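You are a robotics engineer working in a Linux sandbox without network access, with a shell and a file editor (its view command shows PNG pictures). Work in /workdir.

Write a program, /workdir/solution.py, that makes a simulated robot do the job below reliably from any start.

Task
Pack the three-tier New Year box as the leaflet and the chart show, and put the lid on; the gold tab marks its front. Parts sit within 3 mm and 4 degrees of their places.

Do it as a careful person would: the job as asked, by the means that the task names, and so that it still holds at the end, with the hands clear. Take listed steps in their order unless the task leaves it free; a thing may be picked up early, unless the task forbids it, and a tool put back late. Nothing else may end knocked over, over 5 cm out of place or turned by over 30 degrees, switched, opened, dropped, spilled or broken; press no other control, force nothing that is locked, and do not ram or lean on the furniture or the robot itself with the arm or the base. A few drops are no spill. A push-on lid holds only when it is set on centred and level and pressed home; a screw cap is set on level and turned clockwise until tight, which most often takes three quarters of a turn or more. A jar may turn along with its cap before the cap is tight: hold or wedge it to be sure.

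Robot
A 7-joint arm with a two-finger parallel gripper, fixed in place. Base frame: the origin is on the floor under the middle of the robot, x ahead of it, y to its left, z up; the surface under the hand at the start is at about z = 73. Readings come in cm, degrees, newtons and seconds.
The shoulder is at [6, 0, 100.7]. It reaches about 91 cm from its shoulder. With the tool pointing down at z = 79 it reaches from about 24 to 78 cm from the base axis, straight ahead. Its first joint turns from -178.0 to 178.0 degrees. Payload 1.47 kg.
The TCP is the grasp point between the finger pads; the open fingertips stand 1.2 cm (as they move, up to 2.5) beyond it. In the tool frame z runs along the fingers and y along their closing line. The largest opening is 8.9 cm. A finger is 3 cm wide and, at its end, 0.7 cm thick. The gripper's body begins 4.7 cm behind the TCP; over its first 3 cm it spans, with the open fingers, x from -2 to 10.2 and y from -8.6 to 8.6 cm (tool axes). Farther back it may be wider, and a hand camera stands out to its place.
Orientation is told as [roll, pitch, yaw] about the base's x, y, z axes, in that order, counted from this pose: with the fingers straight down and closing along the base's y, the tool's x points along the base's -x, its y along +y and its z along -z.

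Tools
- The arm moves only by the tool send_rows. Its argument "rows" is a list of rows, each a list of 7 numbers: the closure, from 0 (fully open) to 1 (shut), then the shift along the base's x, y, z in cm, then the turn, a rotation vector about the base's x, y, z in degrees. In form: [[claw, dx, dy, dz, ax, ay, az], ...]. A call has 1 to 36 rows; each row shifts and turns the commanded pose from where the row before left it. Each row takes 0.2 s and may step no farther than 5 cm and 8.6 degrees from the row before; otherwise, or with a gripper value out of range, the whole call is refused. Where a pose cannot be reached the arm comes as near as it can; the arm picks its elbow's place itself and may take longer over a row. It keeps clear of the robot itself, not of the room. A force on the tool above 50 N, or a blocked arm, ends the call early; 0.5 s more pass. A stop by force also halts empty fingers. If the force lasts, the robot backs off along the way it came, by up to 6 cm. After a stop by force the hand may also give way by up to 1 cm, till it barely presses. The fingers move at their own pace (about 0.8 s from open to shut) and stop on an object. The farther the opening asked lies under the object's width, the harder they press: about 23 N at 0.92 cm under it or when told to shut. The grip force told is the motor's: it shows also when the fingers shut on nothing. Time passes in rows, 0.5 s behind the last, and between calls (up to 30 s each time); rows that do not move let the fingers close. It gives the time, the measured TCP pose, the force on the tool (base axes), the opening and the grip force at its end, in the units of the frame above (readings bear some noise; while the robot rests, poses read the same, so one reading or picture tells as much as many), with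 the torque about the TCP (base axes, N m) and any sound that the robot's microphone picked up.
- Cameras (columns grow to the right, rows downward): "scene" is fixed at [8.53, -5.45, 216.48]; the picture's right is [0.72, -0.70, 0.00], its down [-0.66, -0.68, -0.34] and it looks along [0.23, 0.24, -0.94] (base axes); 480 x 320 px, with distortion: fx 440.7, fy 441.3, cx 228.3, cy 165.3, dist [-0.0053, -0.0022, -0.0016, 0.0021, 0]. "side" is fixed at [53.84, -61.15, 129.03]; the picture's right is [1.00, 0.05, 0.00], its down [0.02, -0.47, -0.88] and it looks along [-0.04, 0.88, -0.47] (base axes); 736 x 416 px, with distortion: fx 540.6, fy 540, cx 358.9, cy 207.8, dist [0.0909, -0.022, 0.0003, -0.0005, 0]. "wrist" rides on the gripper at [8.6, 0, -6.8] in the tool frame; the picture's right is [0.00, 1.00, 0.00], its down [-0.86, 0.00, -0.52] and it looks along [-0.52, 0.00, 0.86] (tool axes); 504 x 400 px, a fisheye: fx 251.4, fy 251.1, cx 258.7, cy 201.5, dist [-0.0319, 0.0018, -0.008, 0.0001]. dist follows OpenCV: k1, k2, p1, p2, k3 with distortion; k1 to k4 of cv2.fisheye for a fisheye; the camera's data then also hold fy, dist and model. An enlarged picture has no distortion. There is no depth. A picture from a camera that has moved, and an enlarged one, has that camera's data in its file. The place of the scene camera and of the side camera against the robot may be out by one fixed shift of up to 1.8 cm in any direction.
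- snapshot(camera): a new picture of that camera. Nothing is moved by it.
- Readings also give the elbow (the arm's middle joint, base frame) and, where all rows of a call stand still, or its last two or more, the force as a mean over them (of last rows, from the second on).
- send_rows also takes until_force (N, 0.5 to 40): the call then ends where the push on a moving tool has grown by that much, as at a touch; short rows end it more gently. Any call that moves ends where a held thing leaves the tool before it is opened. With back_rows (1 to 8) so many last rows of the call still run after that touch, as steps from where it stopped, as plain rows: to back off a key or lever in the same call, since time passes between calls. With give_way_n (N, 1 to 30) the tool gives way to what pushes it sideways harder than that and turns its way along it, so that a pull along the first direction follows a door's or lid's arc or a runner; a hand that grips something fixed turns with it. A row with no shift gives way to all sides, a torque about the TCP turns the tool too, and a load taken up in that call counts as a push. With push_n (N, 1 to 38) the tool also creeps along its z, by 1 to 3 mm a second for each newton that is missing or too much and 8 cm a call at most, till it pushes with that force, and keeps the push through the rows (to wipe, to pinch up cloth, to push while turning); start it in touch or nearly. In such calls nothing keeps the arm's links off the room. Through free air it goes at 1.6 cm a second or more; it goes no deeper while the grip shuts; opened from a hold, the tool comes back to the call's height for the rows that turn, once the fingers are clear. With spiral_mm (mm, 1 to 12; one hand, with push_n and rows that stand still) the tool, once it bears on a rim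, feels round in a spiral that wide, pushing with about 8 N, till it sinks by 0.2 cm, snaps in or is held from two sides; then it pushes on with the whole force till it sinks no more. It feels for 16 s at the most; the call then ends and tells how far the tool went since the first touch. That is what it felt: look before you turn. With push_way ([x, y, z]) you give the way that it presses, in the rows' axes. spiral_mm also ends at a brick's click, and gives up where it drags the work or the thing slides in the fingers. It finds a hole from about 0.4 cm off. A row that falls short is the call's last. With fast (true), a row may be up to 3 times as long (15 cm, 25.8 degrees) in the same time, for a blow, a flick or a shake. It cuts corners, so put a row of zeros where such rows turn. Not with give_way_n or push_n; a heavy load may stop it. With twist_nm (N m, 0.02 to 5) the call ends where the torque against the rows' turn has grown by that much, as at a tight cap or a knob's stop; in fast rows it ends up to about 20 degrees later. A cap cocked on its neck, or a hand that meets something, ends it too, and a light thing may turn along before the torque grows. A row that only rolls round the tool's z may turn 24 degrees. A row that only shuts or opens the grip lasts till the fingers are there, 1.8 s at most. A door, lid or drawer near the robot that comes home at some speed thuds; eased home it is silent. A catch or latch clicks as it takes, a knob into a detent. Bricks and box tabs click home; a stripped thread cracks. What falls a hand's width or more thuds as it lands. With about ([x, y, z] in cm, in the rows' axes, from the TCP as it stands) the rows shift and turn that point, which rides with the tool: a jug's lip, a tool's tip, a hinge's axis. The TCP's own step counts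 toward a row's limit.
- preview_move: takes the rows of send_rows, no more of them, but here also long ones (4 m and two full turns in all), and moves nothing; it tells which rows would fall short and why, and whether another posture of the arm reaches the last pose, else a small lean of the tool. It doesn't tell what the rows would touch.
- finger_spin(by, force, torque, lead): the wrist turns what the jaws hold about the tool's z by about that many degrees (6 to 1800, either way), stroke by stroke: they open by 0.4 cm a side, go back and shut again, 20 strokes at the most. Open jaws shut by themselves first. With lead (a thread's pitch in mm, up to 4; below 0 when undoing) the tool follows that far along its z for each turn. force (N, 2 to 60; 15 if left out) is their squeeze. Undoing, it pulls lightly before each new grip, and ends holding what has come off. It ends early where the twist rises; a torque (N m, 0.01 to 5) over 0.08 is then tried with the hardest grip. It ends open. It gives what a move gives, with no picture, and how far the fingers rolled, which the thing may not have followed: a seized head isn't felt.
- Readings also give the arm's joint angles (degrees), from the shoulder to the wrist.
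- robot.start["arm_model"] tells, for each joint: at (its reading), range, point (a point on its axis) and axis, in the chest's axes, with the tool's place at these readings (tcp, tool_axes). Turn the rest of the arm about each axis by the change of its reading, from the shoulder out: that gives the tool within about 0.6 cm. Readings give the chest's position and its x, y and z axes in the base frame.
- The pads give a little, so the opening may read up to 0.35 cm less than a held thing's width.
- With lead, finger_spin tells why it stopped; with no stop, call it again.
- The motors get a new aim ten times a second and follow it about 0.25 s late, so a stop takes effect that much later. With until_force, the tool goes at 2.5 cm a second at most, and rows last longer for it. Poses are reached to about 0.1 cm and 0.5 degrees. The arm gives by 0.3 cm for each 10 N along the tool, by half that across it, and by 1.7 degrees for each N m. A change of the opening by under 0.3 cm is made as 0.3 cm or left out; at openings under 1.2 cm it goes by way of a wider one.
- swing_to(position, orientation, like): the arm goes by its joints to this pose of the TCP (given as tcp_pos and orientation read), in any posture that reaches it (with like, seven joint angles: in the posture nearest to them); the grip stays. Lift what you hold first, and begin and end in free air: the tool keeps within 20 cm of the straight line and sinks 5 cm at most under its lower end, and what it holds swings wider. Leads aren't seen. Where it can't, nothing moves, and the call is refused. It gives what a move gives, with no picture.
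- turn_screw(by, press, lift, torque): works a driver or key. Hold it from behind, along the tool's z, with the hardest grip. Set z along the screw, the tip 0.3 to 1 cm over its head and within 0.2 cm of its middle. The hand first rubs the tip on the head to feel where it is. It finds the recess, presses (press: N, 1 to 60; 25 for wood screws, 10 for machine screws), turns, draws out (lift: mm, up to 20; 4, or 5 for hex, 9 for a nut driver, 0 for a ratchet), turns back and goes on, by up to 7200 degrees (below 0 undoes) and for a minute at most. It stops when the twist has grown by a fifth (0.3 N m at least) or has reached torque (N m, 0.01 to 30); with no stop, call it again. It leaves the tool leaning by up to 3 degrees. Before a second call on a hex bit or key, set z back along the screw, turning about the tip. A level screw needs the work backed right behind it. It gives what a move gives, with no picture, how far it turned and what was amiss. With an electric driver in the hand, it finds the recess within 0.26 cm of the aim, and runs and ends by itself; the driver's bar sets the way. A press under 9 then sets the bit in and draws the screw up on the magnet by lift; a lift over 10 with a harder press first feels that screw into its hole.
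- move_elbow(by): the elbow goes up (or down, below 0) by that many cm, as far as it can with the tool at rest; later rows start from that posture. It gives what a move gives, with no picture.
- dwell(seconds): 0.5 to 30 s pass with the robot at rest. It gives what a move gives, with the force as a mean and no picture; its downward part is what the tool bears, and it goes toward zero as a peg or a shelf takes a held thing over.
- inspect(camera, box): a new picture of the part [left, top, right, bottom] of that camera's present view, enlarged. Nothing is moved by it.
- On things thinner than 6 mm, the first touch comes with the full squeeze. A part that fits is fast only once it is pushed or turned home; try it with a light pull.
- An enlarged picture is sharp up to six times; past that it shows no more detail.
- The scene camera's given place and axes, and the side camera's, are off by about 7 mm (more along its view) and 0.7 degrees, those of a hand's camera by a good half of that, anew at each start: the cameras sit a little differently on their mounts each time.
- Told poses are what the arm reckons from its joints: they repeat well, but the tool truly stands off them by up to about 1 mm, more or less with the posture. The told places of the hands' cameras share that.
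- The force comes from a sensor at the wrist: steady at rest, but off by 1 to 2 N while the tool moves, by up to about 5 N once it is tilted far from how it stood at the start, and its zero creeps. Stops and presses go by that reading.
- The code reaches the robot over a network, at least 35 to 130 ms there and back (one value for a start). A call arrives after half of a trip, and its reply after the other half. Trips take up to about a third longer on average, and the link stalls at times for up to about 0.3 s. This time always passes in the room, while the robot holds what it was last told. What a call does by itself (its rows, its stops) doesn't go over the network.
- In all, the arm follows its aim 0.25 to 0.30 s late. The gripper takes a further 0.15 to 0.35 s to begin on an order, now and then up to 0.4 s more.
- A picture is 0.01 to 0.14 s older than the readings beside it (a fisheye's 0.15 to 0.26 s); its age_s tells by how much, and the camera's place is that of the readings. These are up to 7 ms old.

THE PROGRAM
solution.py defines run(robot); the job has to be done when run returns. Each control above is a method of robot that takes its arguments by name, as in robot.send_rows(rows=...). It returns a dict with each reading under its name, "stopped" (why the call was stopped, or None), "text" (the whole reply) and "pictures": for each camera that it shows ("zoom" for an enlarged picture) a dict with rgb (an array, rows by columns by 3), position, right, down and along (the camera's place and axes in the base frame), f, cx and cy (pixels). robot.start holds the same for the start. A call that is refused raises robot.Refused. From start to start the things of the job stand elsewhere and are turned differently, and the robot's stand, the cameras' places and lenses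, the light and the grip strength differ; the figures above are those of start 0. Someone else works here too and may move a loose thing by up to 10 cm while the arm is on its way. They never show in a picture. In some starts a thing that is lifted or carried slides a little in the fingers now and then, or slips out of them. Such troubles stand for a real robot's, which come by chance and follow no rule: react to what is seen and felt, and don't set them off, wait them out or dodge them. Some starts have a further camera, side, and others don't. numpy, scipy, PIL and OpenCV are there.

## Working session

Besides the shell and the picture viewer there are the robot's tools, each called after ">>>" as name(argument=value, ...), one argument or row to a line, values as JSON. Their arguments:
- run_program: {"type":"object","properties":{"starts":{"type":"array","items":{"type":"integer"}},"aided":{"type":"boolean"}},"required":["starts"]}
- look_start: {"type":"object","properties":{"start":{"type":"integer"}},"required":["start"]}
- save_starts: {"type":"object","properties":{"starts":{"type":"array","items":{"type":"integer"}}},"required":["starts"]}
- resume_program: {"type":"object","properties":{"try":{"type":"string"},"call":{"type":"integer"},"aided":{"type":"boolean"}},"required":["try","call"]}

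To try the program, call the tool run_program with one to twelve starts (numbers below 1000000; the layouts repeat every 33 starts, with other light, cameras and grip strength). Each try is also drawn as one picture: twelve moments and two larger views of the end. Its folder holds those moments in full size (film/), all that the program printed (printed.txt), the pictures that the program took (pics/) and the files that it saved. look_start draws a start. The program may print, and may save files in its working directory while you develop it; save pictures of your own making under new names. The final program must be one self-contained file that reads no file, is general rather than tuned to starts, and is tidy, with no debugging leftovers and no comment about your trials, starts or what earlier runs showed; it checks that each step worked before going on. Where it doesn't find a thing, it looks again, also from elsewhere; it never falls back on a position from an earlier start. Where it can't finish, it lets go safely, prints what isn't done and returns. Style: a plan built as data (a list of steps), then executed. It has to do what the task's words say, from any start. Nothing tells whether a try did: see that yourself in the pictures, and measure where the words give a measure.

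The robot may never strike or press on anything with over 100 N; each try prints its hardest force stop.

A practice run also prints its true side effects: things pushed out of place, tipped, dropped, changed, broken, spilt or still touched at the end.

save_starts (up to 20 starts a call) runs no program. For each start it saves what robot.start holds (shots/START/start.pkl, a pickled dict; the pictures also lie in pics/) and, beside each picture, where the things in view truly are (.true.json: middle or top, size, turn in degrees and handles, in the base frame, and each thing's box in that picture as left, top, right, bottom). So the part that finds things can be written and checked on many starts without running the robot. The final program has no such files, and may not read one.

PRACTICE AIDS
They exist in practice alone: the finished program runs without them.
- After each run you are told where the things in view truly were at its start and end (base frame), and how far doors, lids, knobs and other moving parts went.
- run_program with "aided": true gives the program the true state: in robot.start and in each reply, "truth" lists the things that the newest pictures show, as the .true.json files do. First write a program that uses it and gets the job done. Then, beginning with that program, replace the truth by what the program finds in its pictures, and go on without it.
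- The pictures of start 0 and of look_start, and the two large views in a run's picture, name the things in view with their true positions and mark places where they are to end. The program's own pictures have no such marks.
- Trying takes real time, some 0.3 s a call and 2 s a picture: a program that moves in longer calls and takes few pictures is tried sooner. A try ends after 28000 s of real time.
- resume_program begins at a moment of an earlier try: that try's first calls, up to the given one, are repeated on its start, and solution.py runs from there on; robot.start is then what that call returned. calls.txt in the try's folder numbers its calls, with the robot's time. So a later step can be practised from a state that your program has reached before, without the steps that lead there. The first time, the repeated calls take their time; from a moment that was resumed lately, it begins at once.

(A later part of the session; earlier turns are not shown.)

```bash
cd /workdir; cat src/40_parts.py src/50_room.py
```

```text
# ---------------------------------------------------------------- the parts

PAD = 1.6


@dataclass
class Grip:
    """A hand pose in a part's axes, with the width that it holds and the opening to come in with."""
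    hand: np.ndarray
    width: float
    opening: float
    cost: float = 0.0
    gropes: bool = False  # whether the fingertips first feel for what the part lies on


def pinch(point, width, opening, deep, pitch=0.0, side=(0, 0, 0), **more):
    """A grip from above whose pads reach deep under a point. pitch swings the fingertips toward x; side turns it all."""
    rise = PAD * (math.cos(math.radians(pitch)) + abs(math.sin(math.radians(pitch)))) - deep
    pad = frame(point, turn(side)) @ frame(UP * rise, turn(lean_toward(0, pitch)))
    return Grip(pad @ hand_at(UP * (fingertip(width) - PAD), 0), width, opening, **more)


class Part:
    """A thing of the job. Its origin is the middle of its top rim, edge or face."""
    blocks = ()                         # its body, as opposite corners
    period = 360                        # the turn after which it looks the same
    level = TABLE                       # the height at which a survey looks for it
    yaws = (0,)                         # the turns in which a survey looks for it
    freedom = (0.4, 0.4, 0.3, 1, 1, 3)  # how far a first guess of its pose may be out
    slack = 0.012                       # how far its edges may lie off their model
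    sure = 0.6                          # the support from which a measurement counts
    fairly_sure = 0.45                  # the same, once a search has found it where it was thought to be
    grips = ()                          # grips for packing it
    rough_grips = ()                    # grips that only do for bringing it to a better place
    rests = [[(0, 0, 0)]]               # the turns in which it may be set down, the best first
    rights = 25.0                       # the lean from which it rights itself
    falls = [(0, 0, 0)]                 # the turns in which it may land
    telling = 0.3                       # the score from which a search in any attitude counts
    perches = False                     # whether it may stand on the board, or aslant on its edge
    step_back = 0.0                     # how far behind the grip it is best looked at from
    aslant = 10.0                       # the tilt from which it does not stand level
    parting = 0.0                       # the opening that lets it go in the box
    play = None                         # how it may shift and turn in the fingers, if that can be seen
    aside = 0.0                         # how far off it is held so as not to hide the box
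    slant = frame()                     # its pose when let go, from its place in the box
    seat = 0.0                          # its height over the rim of the tier that takes it
    leeway = 0.35                       # how high over that it may be felt to stop
    friction = 0.0                      # the force that it may take to slide it in
    pace = 0.2                          # how far it is lowered in a row
    press = 0.0                         # the push that sends it home
    tolerance = (0.3, 0.3, 0.25)        # how far off its place it may be seen

    def __init__(self, name, pose=None):
        self.name, self.pose = name, pose
        self.stood = pose     # its pose when it was last at rest
        self.strayed = False  # whether it has got into an odd place or attitude
        self.places = []      # its poses in the tier that takes it, each as good as the others

    @property
    def position(self):
        return self.pose[:3, 3]

    @property
    def middle(self):
        return self.hull().mean(0)

    def upright(self, pose):
        return pose[2, 2] > math.cos(math.radians(self.aslant))

    def fits(self, off):
        """Whether a pose, counted from its place, is near enough to that."""
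        return (np.abs(off[:3, 3]) < self.tolerance).all() and (self.period < 90 or abs(yaw_of(off)) < 3.5)

    def turned_like(self, place):
        """Its pose when slid to a place, turned no more than it has to."""
        return frame((*place[:2, 3], self.position[2]), turn(UP * wrap(yaw_of(place) - yaw_of(self.pose), self.period)) @ self.pose[:3, :3])

    def lying(self, rest):
        """Its pose with its middle over the origin, when it rests there in a turn."""
        body = self.hull(pose=frame(axes=turn(rest)))
        return frame((*-body.mean(0)[:2], -body[:, 2].min()), turn(rest))

    def hull(self, margin=0.0, pose=None):
        points = np.concatenate([corners(*block) for block in self.blocks])
        return carry(self.pose if pose is None else pose, corners(points.min(0) - margin, points.max(0) + margin))

    def top_spots(self):
        """Where the fingertips may press on it so as to drag it."""
        return []

    def distance_to(self, points):
        return distance_to(self.hull(), points)

    def matched(self, views, plane, reach, yaws):
        """The score and pose of its stencil's best match on a plane, within reach of the plane's middle."""
        sheet = Sheet(plane, reach + 11, 0.12)
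        layers = self.layers(sheet.laid_out(views), sheet.cell)
        return sheet.best_places(layers, self.stencil, yaws, sheet.distance_from(plane[:3, 3]) <= reach)[0]

    def measure(self, views, reach=3.0):
        """Its pose within reach of where it was, and how well the views bear that out (0 to 1)."""
        return fit(self, views, self.matched(views, self.pose, reach, range(-12, 13, 3))[1], self.freedom)

    def refine(self, view):
        """Like measure, where its pose is nearly known."""
        return fit(self, [view], self.pose, self.freedom)

    def retrace(self, view):
        """Like refine, by its whole outline."""
        pose, support = fit(self.shape(), [view], self.pose, (0.15, 0.15, 0.15, 1, 1, 1), (0.2, 0.1))
        return self.snapped(pose), support

    def snapped(self, pose):
        """A measured pose, rid of a lean that is too slight to be true."""
        return levelled(pose, 2.0)

    def sharpened(self, pose, views):
        """Its exact pose, from the one that a search gave."""
        return self.snapped(fit(self, views, pose, (0.4, 0.4, 0.4, 4, 4, 4))[0])


class Tier(Part):
    blocks = [((-7.8, 7.3, -5.8), (7.8, 7.8, 0)), ((-7.8, -7.8, -5.8), (7.8, -7.3, 0)),
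              ((7.3, -7.8, -5.8), (7.8, 7.8, 0)), ((-7.8, -7.8, -5.8), (-7.3, 7.8, 0)),
              ((-7.8, -7.8, -5.8), (7.8, 7.8, -4.9))]
    period, level, yaws, depth = 90, TABLE + 5.8, range(0, 90, 4), 4.9
    grips = [pinch((0, y, 0), 0.5, 2.4, 1.55) for y in (7.55, -7.55)]
    parting, play = 1.6, (0.2, 0.2, 0.4, 2, 1.5, 1)
    aside, seat, press = 3.3, 5.2, 6.0

    @staticmethod
    def layers(logs, cell):
        return [np.clip((redness(logs) - 0.35) / 0.4, 0, 1)]

    @staticmethod
    def stencil(x, y):
        out = np.maximum(abs(x), abs(y))
        return [mean_over((out > 5.5) & (out < 7.2)) - mean_over((out > 7.5) & (out < 8.7))]

    def edges(self, eye):
        return square(7.31, 0, RED)

    def shape(self):
        spots = [(point, UP, (-1.3, 1.0, -0.05)) for point in ring(6.6, 0, 30)]
        return Shape(corners((-7.3, -7.3, -0.1), (7.3, 7.3, 0)), spots, (1.2, 0.6, 0.4))


class BottomTier(Tier):
    """The footed tier; y points from the gold tab to the back."""
    blocks = Tier.blocks + [((-8.8, -9.6, -7.0), (8.8, 8.8, -5.9))]
    level = TABLE + 7.0

    def face_front(self, views):
        """Turns its axes to the gold tab. Tells by how much that side outshines the others."""
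        x, y = np.meshgrid(np.linspace(-6, 6, 61), np.linspace(-8.9, -8.35, 5))
        sides, shine = [turned(self.pose, yaw) for yaw in (0, 90, 180, 270)], []
        for side in sides:
            view = min(views, key=lambda view: carry(np.linalg.inv(side), view.eye)[1])
            gold = yellowness(view.logs(carry(side, np.stack([x, y, 0 * x - 6.1], -1))))
            shine.append(np.median(gold[abs(x) < 2.6]) - np.median(gold[abs(x) > 3.6]))
        self.pose = sides[int(np.argmax(shine))]
        return max(shine) - sorted(shine)[-2]


class Lid(Part):
    blocks = [((-7.8, -7.8, -1.15), (7.8, 7.8, 0)), ((-1.1, -1.1, 0), (1.1, 1.1, 2.05))]
    period, level, yaws = 90, TABLE + 1.15, range(0, 90, 5)
    grips = [pinch((0, 0, 2.05), 2.25, 4.5, 1.55, pitch) for pitch in (0, 12, 20, 28, 36, -12, -20)]
    parting, play = 4.0, (0.3, 0.2, 0.4, 1.5, 2, 2)
    aside, seat, press = 3.3, 0.55, 12.0

    @staticmethod
    def layers(logs, cell):
        return [np.minimum(yellowness(logs), 1.0) + 0.3 * logs[..., 1]]

    @staticmethod
    def stencil(x, y):
        out, radius = np.maximum(abs(x), abs(y)), np.hypot(x, y)
        return [0.6 * mean_over((radius > 1.5) & (radius < 2.8)) - 0.5 * mean_over((radius > 3.4) & (radius < 5))
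                + 0.4 * mean_over((out > 8.1) & (out < 9)) - 0.5 * mean_over((out > 6) & (out < 7.5))]

    def edges(self, eye):
        outline = square(7.8, 0, None, inward=False)
        for edge in outline:
            if edge.across[0] @ eye > 7.8:
                edge.points[:, 2] = -0.55
        return outline + [circle(3.0, 0.03, GOLD)]

    def shape(self):
        spots = [(point, UP, (-0.27, 0.09, 0.48)) for point in ring(2.3, 0, 45)]
        spots += [(point, UP, (-1.17, -0.08, -0.23)) for point in ring(6.5, 0, 45)]
        return Shape(corners((-7.8, -7.8, -0.55), (7.8, 7.8, 0)), spots, (1.0, 0.3, 0.35))


class Divider(Part):
    """A long divider with its notch up; x runs along it."""
    half, notch = 7.2, (0, 0, -0.9)
    blocks = [((-half, -0.2, -3.6), (half, 0.2, 0))]
    period, freedom, aslant, rights, telling = 180, (0.2, 0.3, 0.15, 0, 0, 2), 3.0, 3.0, 0.26
    fairly_sure = 0.33
    grips = [pinch((-1.5, 0, 0), 0.4, 1.5, 1.5)]
    rests = [[(0, 0, 0)], [(0, 90, 0), (0, -90, 0)], [(90, 0, 0), (-90, 0, 0)]]
    falls = [(0, 0, 0)] + [(90, 0, 0)] * 3
    flips = [frame(-1.8 * UP, turn(flip)) @ frame(1.8 * UP) for flip in np.r_[[(0, 0, 0)], 180 * np.eye(3)]]
    parting, play = 1.4, (0.08, 0.1, 0.4, 0, 0.5, 0.5)
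    seat, leeway, friction, pace, press, tolerance = -1.3, 0.9, 7.0, 0.12, 6.0, (0.8, 0.25, 0.8)

    @cached_property
    def rough_grips(self):
        """Lying flat, it is taken by its long edges and stood on end; from there, by its faces, it is stood upright."""
        aims = [(-side * share * self.half, side * pitch) for side in (1, -1) for share in (0.25, 0.55) for pitch in (0, 20, 35, 45, 55)]
        grips = [pinch((x, 0, 0), 0.4, opening, 1.8, pitch, cost=3.0 - opening) for x, pitch in aims for opening in (3.0, 1.5)]
        grips += [pinch((x, 0.2, -1.8), 3.6, 5.0, -0.1, pitch, (-90, 0, 0), gropes=True) for x, pitch in aims]
        return [replace(grip, hand=flip @ grip.hand) for grip in grips for flip in self.flips]

    def tipped(self, x, up, pitch):
        """Its pose, from its place, when shifted and tipped about its lower corner at the +x end."""
        corner = np.array([self.half, 0, -3.6])
        return frame(corner + (x, 0, up), turn((0, pitch, 0))) @ frame(-corner)

    def edges(self, eye):
        """The sides of its top, and those ends whose face does not show."""
        half = self.half
        sides = [straight((0.4 - half, y, 0), (half - 0.4, y, 0), (0, -5 * y, 0), PALE, half / 18) for y in (0.2, -0.2)]
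        return sides + [straight((end * half, -0.08, 0), (end * half, 0.08, 0), (-end, 0, 0), PALE, 0.02)
                        for end in (1, -1) if end * eye[0] < half + 0.3]

    def top_spots(self):
        spots = [(share * self.half, 0.2 * np.sign(self.pose[2, 1]), z) for share in (0, -0.6, 0.6) for z in (-1.8, -0.8, -2.8)]
        return carry(self.pose, spots) if abs(self.pose[2, 1]) > 0.75 else []

    def shape(self):
        spots = [((share * self.half, 0, z), (0, side, 0), (-0.1, -0.03, -0.06))
                 for share in (-0.9, -0.3, 0.3, 0.9) for z in (-0.6, -3) for side in (1, -1)]
        return Shape(corners(*self.blocks[0]), spots, (1.3, 0.14, 0.25))

    def measure(self, views, reach=3.0):
        """It stands upright, and may have slid along."""
        guesses = [self.pose @ frame((x, 0, 0)) for x in np.arange(-reach, reach + 0.1, 0.5)]
        return best_of(fit(self, views, guess, self.freedom, (0.4, 0.2, 0.1)) for guess in guesses)

    def refine(self, view):
        return self.retrace(view) if self.strayed else super().refine(view)

    def notch_contrast(self, pose, view):
        """How much the place of the notch stands out from the wood on both sides of it."""
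        x, z = np.meshgrid(np.linspace(-0.6, 0.6, 25), np.linspace(-0.6, 0.6, 9))
        face = 0.2 * np.sign(carry(np.linalg.inv(pose), view.eye)[1])
        across = np.median(view.logs(carry(pose, np.stack([x, 0 * x + face, z], -1) + self.notch)), axis=0)
        return np.minimum(*[np.linalg.norm(across - side, axis=1) for side in across[[0, -1]]]).max()

    def snapped(self, pose):
        """Flat on the pale board it seems to lean, because its shadow passes for its edge."""
        roll = wrap(math.degrees(math.atan2(pose[2, 1], pose[2, 2])), 90)
        on_board = abs(pose[2, 0]) < 0.1 and 1.05 < carry(pose, -1.8 * UP)[2] - TABLE < 1.75 and abs(pose[2, 1]) > 0.9
        if abs(roll) < (18 if on_board else 6) and abs(pose[2, 0]) < 0.2:
            pose = pose @ frame(-1.8 * UP, turn((-roll, 0, 0))) @ frame(1.8 * UP)
        return levelled(pose, 2.5)

    def sharpened(self, pose, views):
        pose = self.snapped(fit(self.shape(), views, pose, (0.3, 0.3, 0.3, 4, 4, 4), (0.15, 0.1))[0])
        for standing in filter(self.upright, pose @ np.array(self.flips[:2])):
            guesses = [shifted(standing, UP * up) for up in (0, -0.6, -1.2)]
            pose, _ = best_of(fit(self, views, guess, (0.3, 0.3, 0.6, 0, 0, 2), (0.3, 0.15, 0.08)) for guess in guesses)
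        return self.right_way_round(pose, views)

    def right_way_round(self, pose, views):
        """The one of the poses with the same outline that has the notch where the views show it."""
        return max((pose @ flip for flip in self.flips), key=lambda pose: np.mean(
            [self.notch_contrast(pose, view) for view in views]) + 0.02 * (pose * self.stood)[:3, :3].sum())


class CrossDivider(Divider):
    """A long divider with its notch down. It is held where the fingers clear the one that it crosses."""
    notch = (0, 0, -2.7)
    grips = [pinch((-2.2, 0, 0), 0.4, 1.5, 1.5)]


class ShortDivider(Divider):
    """The short divider; its notch is underneath, near one end."""
    half, notch = 4.0, (-3.2, 0, -2.7)
    blocks = [((-half, -0.2, -3.6), (half, 0.2, 0))]
    period, step_back = 360, 4.5
    grips = [pinch((-0.9, 0, 0), 0.4, 1.5, 1.5), pinch((1.0, 0, 0), 0.4, 1.5, 1.5, side=(0, 0, 180))]


class Rack(Part):
    """The rack with its dividers; y points from the short one to the hindmost."""
    blocks = [((-7.3, -9.0, -4.4), (7.3, 9.0, -3.6))]
    blocks += [((-7.3, max(y - 1.1, -9), -3.6), (7.3, min(y + 1.1, 9), -2.4)) for y in range(-9, 10, 3)]
< truncated lines 291-420 >
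...ance = -2.9, 1.0, (0.3, 0.3, 0.5)
    # Middle and radius of the segments of one prawn, from head to tail; the other lies the other way round.
    segments = np.array([(-4.4 + 8.8 * k, 0.69 + 0.53 * math.sin(math.pi * k), 0.84 - 0.44 * k, 0.79 - 0.41 * k)
                         for k in np.linspace(0, 1, 8)])

    @staticmethod
    def layers(logs, cell):
        return [np.clip(redness(logs), 0.1, 0.7), slopes(logs, cell, 0.2)[0]]

    @classmethod
    def stencil(cls, x, y):
        out = np.maximum(abs(x) - 5.7, abs(y) - 2.2)
        prawns = np.any([np.hypot((side * x - a) / 0.85, (side * y - b) / radius) < 1
                         for a, b, _, radius in cls.segments for side in (1, -1)], axis=0)
        return [mean_over(prawns) - mean_over(~prawns & (out < 0.8)), 0.5 * (mean_over(out < -0.5) - mean_over((out > 1.5) & (out < 4)))]

    def edges(self, eye):
        balls = [(*segment, angle - 1.8 * segment[0]) for segment in self.segments for angle in (90, -90)]
        balls += [(-4.49, 0.66, 0.84, 0.74, angle) for angle in range(120, 241, 20)]
        balls += [(4.95, 0.54, 0.4, 0.25, angle) for angle in (-30, 0, 30)]
        balls = np.r_[balls, np.multiply(balls, (-1, -1, 1, 1, 1)) + (0, 0, 0, 0, 180)]
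        sides = [straight((-5.2, y, -0.1), (5.2, y, -0.1), (0, -y / 2.25, 0), None, 0.7) for y in (2.25, -2.25) if eye[1] / y < 1]
        return [silhouette(eye, balls[:, :3], balls[:, 3], balls[:, 4], RED)] + sides

    def top_spots(self):
        return carry(self.pose, [(-4.2, 0.7, 1.6), (4.2, -0.7, 1.6)])

    def shape(self):
        spots = [((side * x, side * y, z), UP, (-0.33, 0.4, 0.08)) for x, y, z, _ in self.segments[:6] for side in (1, -1)]
        return Shape(corners(*self.blocks[0]), spots, (1.0, 0.35, 0.35))

    def measure(self, views, reach=3.0):
        """It lies on the table, on the board or aslant on the board's edge."""
        planes = [frame((*self.position[:2], TABLE + height), yaw=yaw_of(self.pose)) for height in (2.6, 3.1, 3.6)]
        prawns = max((self.matched(views, plane, reach, range(-15, 16, 3)) for plane in planes), key=lambda match: match[0])[1]
        guesses = [nudged(prawns, [0, 0, 0, roll, 0, 0]) @ frame(-0.6 * UP) for roll in (0, 14, -14)]
        guesses = [fit(self, views, guess, (0.5, 0.5, 0.5, 4, 6, 4), (0.5, 0.3))[0] for guess in guesses]
        return best_of(fit(self, views, guess, self.freedom, (0.25, 0.15, 0.1)) for guess in guesses)

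    def refine(self, view):
        return fit(self, [view], self.pose, (0.4, 0.4, 0.2, 0, 0, 2), (0.4, 0.25, 0.15, 0.1))
# ---------------------------------------------------------------- room for the hand

HAND_BLOCKS = [((-3.8, -5.5, -16.0), (3.8, 5.5, -6.5)),
               ((7.0, -1.8, -10.5), (11.5, 1.8, -5.6)),
               ((3.0, -1.0, -14.0), (8.0, 1.0, -8.5)),
               ((-6.5, -3.0, -14.0), (0.0, 3.0, -9.0)),
               ((-5.0, -5.0, -30.0), (5.0, 5.0, -16.0))]
STRETCH = 64.9
PAPER_LEAN = 29.0
NOTHING = np.zeros((0, 3))
CELL = 3.73  # how far the middles of the compartments lie off the box's
FULL_HEIGHT = BottomTier.level + 2 * Tier.seat


def hand_blocks(gap):
    """The fingers, the space between them and the rest of the hand."""
    return finger_blocks(gap) + [((-1.4, -gap / 2, -4.0), (1.4, gap / 2, fingertip(gap) - 0.2))] + HAND_BLOCKS


def hand_corners(hand, gap):
    return carry(hand, np.concatenate([corners(*block) for block in hand_blocks(gap)]))


def clears_table(hand, gap):
    """Whether a hand pose points downward and keeps its fingers off the table, and its body off the board too."""
    if hand[2, 2] > -0.55:
        return False
    heights = hand_corners(hand, gap)[:, 2] - TABLE
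    return heights.min() > 0.15 and heights[-8 * len(HAND_BLOCKS):].min() > 1.4


def can_rest(part, rest, grip):
    """Whether a grip lets the hand set a part down in some turn."""
    return clears_table(frame(UP * TABLE) @ part.lying(rest) @ grip.hand, grip.opening)


def way_out(hand):
    """The steepest way up along which the fingers slide off a part."""
    way = UP - hand[:3, 1] * hand[2, 1]
    return way / np.linalg.norm(way)


def stretch(hand):
    """How far the wrist is from the shoulder at a hand pose."""
    along, outward = hand[:3, 2], toward(azimuth(hand[:3, 3]))
    outward = outward - along * (outward @ along)
    return np.linalg.norm(hand[:3, 3] - 24.7 * along - 7.6 * outward / np.linalg.norm(outward) - SHOULDER)


def reachable(hand):
    """Whether the arm gets to a hand pose, with some stretch and wrist roll to spare."""
    _, radius, _, roll = polar(hand)[:4]
    return 13.0 < stretch(hand) < STRETCH - 0.8 and radius > 20.0 and abs(roll) + tilt_of(hand) / 2 < 166


def within_reach(hand, spare=0.3):
    """The pose, drawn in toward the shoulder if it is too far out."""
    while stretch(hand) > STRETCH - spare and apart(hand[:3, 3], SHOULDER) > 30:
        hand = shifted(hand, -toward(azimuth(hand[:3, 3])) * 0.25)
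    return hand


def overlook(angle, radius):
    """A hand pose high over the table whose camera looks down near a place given from the shoulder."""
    return from_polar(np.r_[angle, np.clip(radius - 3, 34, 60), 108, 0, lean_toward(0, 26)])


def over(position):
    return overlook(azimuth(position), apart(position, SHOULDER))


class Scene:
    """The parts as they were last seen, and the room that they leave."""

    def __init__(self):
        self.parts = {}
        self.packed = []
        self.papers = []
        self.spread = None
        self.blocked = []

    @property
    def top_tier(self):
        return [part for part in self.packed if isinstance(part, Tier)][-1]

    def others(self, part):
        return [other for other in self.parts.values() if other is not part and other.pose is not None]

    def covered(self):
        return self.packed[:self.packed.index(self.top_tier)]

    def loose(self):
        return [part for part in self.parts.values() if part not in self.packed]

    def swap(self, part, twin):
        """Lets two like parts take each other's turn."""
        part.name, twin.name = twin.name, part.name
        self.parts[part.name], self.parts[twin.name] = part, twin

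    def height(self, without=None):
        return max([BottomTier.level] + [part.hull()[:, 2].max() for part in self.others(without)])

    def depth(self, points, without, floor, near=2.0):
        """How far points lie under a floor, or under the top of any other part near them."""
        tops = [np.where(part.distance_to(points) < near, part.hull()[:, 2].max(), floor) for part in self.others(without)]
        return np.max(tops + [0 * points[..., 2] + floor], axis=0) - points[..., 2]

    def move_box(self, pose):
        """Takes a new pose of the top tier; all that is packed goes along."""
        change = pose @ np.linalg.inv(self.top_tier.pose)
        for part in self.packed:
            part.pose = change @ part.pose

    def place_papers(self, back):
        """The leaflet and the chart lean back behind the hindmost parts, roughly across a direction."""
        for angle in (back - 8, back + 8):
            foot = max((part.hull() @ toward(angle)).max() for part in self.parts.values()) + 1.5
            normal = turn(lean_toward(angle, -PAPER_LEAN)) @ toward(angle)
            self.papers.append((normal, normal @ (toward(angle) * foot + UP * TABLE)))

    def in_papers(self, points):
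        """How deep some points reach into the space where the papers may stand."""
        return max([0.0] + [(points @ normal).max() - offset for normal, offset in self.papers])

    def obstacles(self, without, box_height=None):
        """Points all over the other parts; with box_height, as they will be once the box has grown to that."""
        points = [carry(part.pose, skin(part.blocks)) for part in self.others(without)]
        if box_height:
            tier = self.top_tier
            points.append(carry(tier.pose, skin([((-7.8, -7.8, 0), (7.8, 7.8, box_height - tier.position[2]))])))
        return np.concatenate(points)

    def cost(self, hand, opening, obstacles):
        """How awkward a hand pose is; infinite where it can't be had."""
        if not clears_table(hand, opening) or not reachable(hand):
            return math.inf
        room = clearance(obstacles, hand, hand_blocks(opening), 1.2)
        failures = sum(apart(hand[:3, 3], old[:3, 3]) < 2 and abs(hand[:3, 1] @ old[:3, 1]) > 0.85 for old in self.blocked)
        strain = (polar(hand)[3] / 100) ** 2 + tilt_of(hand) / 30 + 3 * abs(hand[2, 1])
        return math.inf if room < 0.2 or failures > 1 else 2 * (1.2 - room) + self.in_papers(hand_corners(hand, opening)) + strain + 3 * failures

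    def lookout(self, part, hand, opening):
        """A pose over a grip to look at the part from; farther back, where there is room for that."""
        up = max(5.0, 1.2 + part.hull()[:, 2].max() - hand_corners(hand, opening)[:, 2].min())
        above, obstacles = within_reach(shifted(hand, UP * up)), self.obstacles(part)
        poses = [within_reach(backed(above, part.step_back * share), 0.9) for share in (0.5, 1.0)]
        return poses[1] if part.step_back and all(self.cost(pose, opening, obstacles) < math.inf for pose in poses) else above

    def table_under(self, points):
        """How far points lie inside the area over which the parts were spread, and so on the table."""
        sides = ConvexHull(self.spread[:, :2]).equations
        return -(points[..., :2] @ sides[:, :2].T + sides[:, 2]).max(-1)

    def leaning_places(self, part, rest):
        """Poses in which a part that can't stand in some turn leans on a wall of the top tier, from inside."""
        feet = [frame(yaw=side) @ frame((x, 6.68, -Tier.depth), turn((-4, 0, 0))) for side in range(0, 360, 90) for x in (-3.7, 3.7)]
        return [turned(self.top_tier.pose @ foot, yaw) @ part.lying(rest) for foot in feet for yaw in (0, 180)]

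    def touches(self, part, obstacles):
        """Hand poses whose shut fingertips rest on a part, best first."""
        hands = [frame(spot, yaw=heading) @ pinch((0, 0, 0), 0.0, 0.0, 0.0, pitch).hand
                 for spot in part.top_spots() for heading in range(0, 360, 15) for pitch in (0, 20, -20)]
        costs = [self.cost(hand, 0.0, obstacles) + 0.1 * apart(hand[:3, 3], part.middle) for hand in hands]
        return [hands[index] for index in np.argsort(costs) if costs[index] < math.inf]

    def way_to_drag(self, part):
        """The touch that drags a part to the nearest pose in which it can be gripped, and that pose, if there is one."""
        obstacles, body = self.obstacles(part), part.hull(pose=frame())
        touches, headings = self.touches(part, obstacles), range(0, 360, 10)
        half = np.maximum(np.ptp(body, axis=0) / 2 - 0.25, 0.33)
        core, least = [(body.mean(0) - half, body.mean(0) + half)], min(0, self.table_under(part.hull()).min())
        for length in np.arange(1.5, 17, 1.5) if touches else ():
            headings = [heading for heading in headings if self.table_under(part.hull() + toward(heading) * length).min() >= least
                        and clearance(obstacles, shifted(part.pose, toward(heading) * length + 0.45 * UP), core, 1.0) > 0]
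            ways = [(way[0], heading) for heading in headings
                    for way in self.ways_to_grip(part, part.rough_grips, obstacles, shifted(part.pose, toward(heading) * length))[:1]]
            for (_, heading), touch in itertools.product(sorted(ways), touches[:40]):
                if all(self.cost(shifted(touch, toward(heading) * far), 0.0, obstacles) < math.inf for far in np.arange(length, 0, -3)):
                    return touch, shifted(part.pose, toward(heading) * length)
        return None

    def way_to_nudge(self, part, goal):
        """The touch that drags a part to a goal near by, on the spot that has farthest to go, and the goal."""
        obstacles, change = self.obstacles(part), goal @ np.linalg.inv(part.pose)
        touches = [touch for touch in self.touches(part, obstacles) if self.cost(change @ touch, 0.0, obstacles) < math.inf]
        return (max(touches, key=lambda touch: round(apart((change @ touch)[:3, 3], touch[:3, 3]) * 3)), goal) if touches else None

    def cell_of(self, part):
        """The middle of the compartment that a cup has fallen into, if it has."""
        x, y, _ = carry(np.linalg.inv(self.top_tier.pose), part.middle)
        if isinstance(part, Cup) and max(abs(x), abs(y)) < 7.3:
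            return self.top_tier.pose @ frame((math.copysign(CELL, x), math.copysign(CELL, y), Cup.seat))
        return None

    def centred(self, cup, cell):
        """A cup's pose when moved to the middle of a compartment, leaning along a diagonal if at all."""
        yaw = 0 if abs(cup.pose[2, 2]) > 0.98 else wrap(yaw_of(cell) + 45 - bearing(cup.pose[:3, 2]), 90)
        return frame((*cell[:2, 3], cup.middle[2]), yaw=yaw) @ frame(-cup.middle) @ cup.pose

    def ways_out_of(self, cell, cup):
        """Like ways_to_grip, for a cup in a compartment. The fingers only just fit into two of its corners."""
        ways = []
        for hand in (turned(cell, yaw) @ cup.snug_grip.hand for yaw in range(45, 360, 90)):
            x, y, _ = (cup.middle - cell[:3, 3]) @ hand[:3, :3]
            if abs(x) < 0.8 and abs(y) < 0.22 and abs(cup.pose[:3, 2] @ hand[:3, 1]) < 0.2 and cup.middle[2] < cell[2, 3] + 0.5:
                grip = replace(cup.snug_grip, hand=np.linalg.inv(cup.pose) @ hand)
                ways.append((self.cost(hand, grip.opening, NOTHING) + 10 * abs(y), grip, cup.pose))
        return [way for way in ways if way[0] < math.inf]

    def place_taken(self, part):
        """The one of its places in the top tier that a part lies at, or near enough to be dragged to, if any."""
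        place = min(part.places, key=lambda place: angle_between(self.top_tier.pose @ place, part.pose))
        off = np.linalg.inv(self.top_tier.pose @ place) @ part.pose
        reach = (2.2, 2.2, 0.7) if part.perches else part.tolerance
        return place if part.upright(off) and (np.abs(off[:3, 3]) < reach).all() and (part.perches or abs(yaw_of(off)) < 4) else None

    def handy(self, part, pose):
        """Whether a part at a pose stands upright and can be gripped for packing, even once the box has grown."""
        return part.upright(pose) and bool(self.ways_to_grip(part, part.grips, self.obstacles(part, FULL_HEIGHT), pose))

    def ways_to_grip(self, part, grips, obstacles, pose=None):
        """Cost, grip and the part's pose as that grip takes it, for all that can be had, best first."""
        stances = [turned(part.pose if pose is None else pose, yaw) for yaw in range(0, 360, part.period)]
        ways = [(grip.cost + self.cost(stance @ grip.hand, grip.opening, obstacles), grip, stance)
                for grip in grips for stance in stances]
        return sorted((way for way in ways if way[0] < math.inf), key=lambda way: way[0])
```

```bash
cd /workdir; sed -n 285,425p src/40_parts.py
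```

```text
class Rack(Part):
    """The rack with its dividers; y points from the short one to the hindmost."""
    blocks = [((-7.3, -9.0, -4.4), (7.3, 9.0, -3.6))]
    blocks += [((-7.3, max(y - 1.1, -9), -3.6), (7.3, min(y + 1.1, 9), -2.4)) for y in range(-9, 10, 3)]
    level, yaws, freedom, falls = TABLE + 4.4, range(0, 360, 3), (0.4, 0.4, 0, 0, 0, 3), []
    slots = [("first lower divider", Divider, 7.5), ("second lower divider", Divider, 4.5), ("third lower divider", Divider, 1.5),
             ("first crossing divider", CrossDivider, -1.5), ("second crossing divider", CrossDivider, -4.5),
             ("short divider", ShortDivider, -7.5)]

    @staticmethod
    def layers(logs, cell):
        return [logs[..., 1]]

    @staticmethod
    def stencil(x, y):
        span, off = (abs(x) < np.where(y < -6, 3.8, 7)) & (abs(y) < 9), abs(y % 3 - 1.5)
        return [mean_over(span & (off < 0.25)) - mean_over(span & (off > 0.6))]

    def measure(self, views, reach=1.2):
        yaws = [half_turn + yaw for half_turn in (0, 180) for yaw in (-3, -1.5, 0, 1.5, 3)]
        return fit(self, views, self.matched(views, self.pose, reach, yaws)[1], self.freedom, (0.4, 0.2, 0.1))

    def dividers(self):
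        return [kind(name, self.pose @ frame((0, y, 0), yaw=180)) for name, kind, y in self.slots]

    def edges(self, eye):
        return [Edge(edge.points + (0, y, 0), edge.along, edge.across, edge.rising)
                for name, kind, y in self.slots for edge in kind(name).edges(eye)]


class Cup(Part):
    blocks = [((-2.2, -1.2, -2.65), (2.2, 1.2, 1.0)), ((-1.2, -2.2, -2.65), (1.2, 2.2, 1.0))]
    period, level, freedom, step_back = 15, TABLE + 3.1, (0.5, 0.5, 0.6, 15, 15, 0), 4.5
    sure, fairly_sure = 0.5, 0.38
    grips = [pinch((0, 0, 0), 4.55, opening, 1.6, cost=cost) for opening, cost in ((7.0, 0.0), (5.8, 1.0))]
    rough_grips = [pinch(UP * (0.5 * math.cos(math.radians(swing)) - 1), 4.55, opening, 0.85, side=(0, swing, 0), cost=cost)
                   for swing in range(-180, 180, 10) for opening, cost in ((7.0, 0.0), (5.8, 1.5))]
    snug_grip = pinch((0, 0, 0), 4.55, 5.05, 1.6)
    rests = [[(0, 0, 0)], [(0, 22, 0), (0, -22, 0)], [(0, 100, 0), (0, -100, 0)], [(0, 180, 0)]]
    falls, perches = [(0, swing, 0) for swing in (0, 90, 135, 180)], True
    parting, seat, leeway, tolerance = 5.0, -2.25, 1.5, (0.3, 0.3, 0.5)
    # Tones of the food and of the rim against the wood round them, and the weight of each tone.
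    foods = {"taro": (-0.19, 0.02, -0.02, -0.80, -0.34, -0.75), "carrot": (-0.55, 0.59, 0.37, -0.40, -0.58, 0.17),
             "lotus root": (0.18, -0.11, -0.19, -0.90, 0.15, -0.07), "kelp roll": (-1.06, -0.16, 0.06, -0.06, -0.01, 0.59),
             "black bean": (-1.44, 0.00, -0.22, 0.22, -0.12, -0.25), "chestnut": (-0.04, 0.07, 1.06, -0.80, 0.16, -0.79),
             "green bean": (-0.20, -0.51, 0.58, -0.09, 0.18, -0.38), "salmon roe": (-1.07, 0.84, 0.27, -0.17, -0.87, -0.31),
             "fish cake": (-0.43, 0.44, -0.52, -0.36, -0.17, -0.36), "egg roll": (-0.63, 0.36, 0.48, -0.41, 0.42, 0.52)}
    weights = np.float32([0.5, 1.0, 1.0, 0.25, 0.7, 0.6])

    @classmethod
    def layers(cls, logs, cell):
        radius = Sheet(frame(), 5.0, cell).distance_from(UP)
        around = mean_over((radius > 3.2) & (radius < 5))
        seen = np.dstack([filtered(tones(logs), mean_over(ring) - around) for ring in (radius < 1.4, abs(radius - 2.08) < 0.23)])
        blurred = np.float32(list(cls.foods.values())) * np.float32([0.8] * 3 + [0.45] * 3)
        return slopes(logs, cell, 0.2) + [np.min([np.linalg.norm((seen - food) * cls.weights, axis=-1) for food in blurred], axis=0)]

    @staticmethod
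    def stencil(x, y):
        radius, angle = np.hypot(x, y), 2 * np.arctan2(y, x)
        ring = mean_over((radius > 1.6) & (radius < 2.7))
        return [0.2 * mean_over(radius < 1.5) - 0.4 * mean_over((radius > 3.2) & (radius < 5)),
                ring * np.cos(angle), ring * np.sin(angle), -0.7 * (radius == 0)]

    @staticmethod
    def rim_stencil(x, y):
        radius, angle = np.hypot(x, y), 2 * np.arctan2(y, x)
        ring = mean_over(np.exp(-((radius - 2.3) / 0.06) ** 2) + 0.7 * np.exp(-((radius - 2.1) / 0.06) ** 2))
        return [ring * np.cos(angle), ring * np.sin(angle)]

    def edges(self, eye):
        return [circle(2.3, 0, None), circle(2.1, 0, None)]

    def top_spots(self):
        return [self.middle + UP * (2.3 - 0.5 * abs(self.pose[2, 2]))]

    def shape(self):
        food, wall = np.reshape(self.foods[self.name], (2, 3))
        spots = [(point, point * (0.23, 0.23, 0), wall) for point in ring(2.2, -0.4, 45) + ring(2.2, -1.8, 45)]
        spots += [(point, -UP, wall) for point in ring(1.2, -2.6, 90)]
        spots += [(point, point * (0.3, 0.3, 2), food) for point in ring(1.0, 0.5, 60)]
        return Shape(ring(2.3, 0) + ring(2.3, -1.95) + ring(1.85, -2.65), spots, (1.0, 0.35, 0.45))

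    def matched(self, views, plane, reach, yaws=(0,)):
        sheet = Sheet(plane, reach + 2.5, 0.06)
        layers = np.mean([slopes(sheet.laid_out([view]), sheet.cell, 0.05)[1:] for view in views], axis=0)
        return sheet.best_places(layers, self.rim_stencil, yaws, sheet.distance_from(plane[:3, 3]) <= reach)[0]

    def on_planes(self, views, planes, reach):
        """The best match on some planes, with a level one favoured."""
        score, guess = max((self.matched(views, plane, reach) for plane in planes), key=lambda match: match[0] + 0.03 * (tilt_of(match[1]) < 1))
        tilt = 15 if tilt_of(guess) > 1 and len(views) > 1 else 0
        pose, support = fit(self, views, guess, (0.5, 0.5, 0.6 if len(views) > 1 else 0.2, tilt, tilt, 0), (0.09, 0.07, 0.05))
        return pose, min(score, support + 0.2)

    def measure(self, views, reach=2.2):
        """A cup stands on the table, on the board or aslant on the board's edge."""
        leans = [(2.65, (0, 0, 0)), (3.65, (0, 0, 0))]
        leans += [(3.25, toward(360 * k / count) * tilt) for tilt, count in ((14, 8), (24, 12)) for k in range(count)]
        return self.on_planes(views, [frame((*self.position[:2], TABLE + height), turn(lean)) for height, lean in leans], reach)

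    def refine(self, view):
        return self.on_planes([view], [self.pose], 1.4) if self.pose[2, 2] > 0.85 else self.retrace(view)

    def sharpened(self, pose, views):
        pose = fit(self.shape(), views, pose, (0.3, 0.3, 0.3, 4, 4, 0), (0.15, 0.1))[0]
        if pose[2, 2] > 0.9:
            pose = self.on_planes(views, [pose] + [shifted(levelled(pose, 90), UP * up) for up in (-0.3, 0, 0.3)], 0.6)[0]
        return levelled(turned(pose, bearing(pose[2])), self.aslant)

    def unlikeness(self, view):
        """How far its colours lie from those of each food; a printed dot is like none."""
        def band(inner, outer, height):
            return view.logs(carry(self.pose, [ring(radius, height, 6) for radius in np.linspace(inner, outer, 7)])).reshape(-1, 3)

        food, rim, wood = band(0.5, 1.4, 0.8), band(2.13, 2.27, 0), tones(band(3.6, 4.4, -2))
        wood = np.median(wood[wood[:, 0] >= np.median(wood[:, 0])], axis=0)
        seen = np.r_[np.median(tones(food), axis=0) - wood, np.median(tones(rim), axis=0) - wood]
        plain = food.std(0).mean() < 0.09
        return {name: 9.0 if plain else float(np.linalg.norm((seen - known) * self.weights)) for name, known in self.foods.items()}


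class Tray(Part):
    """The prawn tray. There is no room for fingers beside it in the box, so it is held by one end and
    stood on the other."""
    blocks = [((-5.8, -2.3, -2.0), (5.8, 2.3, 0)), ((-5.2, -1.6, 0), (5.2, 1.6, 1.7))]
    period, level, yaws = 180, TABLE + 3.2, range(0, 180, 6)
    freedom, slack, aslant, perches = (0.5, 0.5, 0.6, 10, 6, 4), 0.035, 5.0, True
    grips = [pinch((-4.3, 0, 0), 4.6, 6.8, 1.55, 20)]
    rough_grips = [pinch((0, 0, 0), 4.6, 7.0, 1.1, pitch) for pitch in (0, 15, 30, 45, -15)]
    parting, play = 5.0, (0.3, 0.1, 0.4, 0, 4, 0.5)
    slide = 0.5  # how far it runs on as its high end comes down
    slant = frame((5.7 - slide, 0, -2.0), turn((0, 20, 0))) @ frame((-5.7, 0, 2.0))
    seat, leeway, tolerance = -2.9, 1.0, (0.3, 0.3, 0.5)
    # Middle and radius of the segments of one prawn, from head to tail; the other lies the other way round.
    segments = np.array([(-4.4 + 8.8 * k, 0.69 + 0.53 * math.sin(math.pi * k), 0.84 - 0.44 * k, 0.79 - 0.41 * k)
                         for k in np.linspace(0, 1, 8)])

    @staticmethod
```

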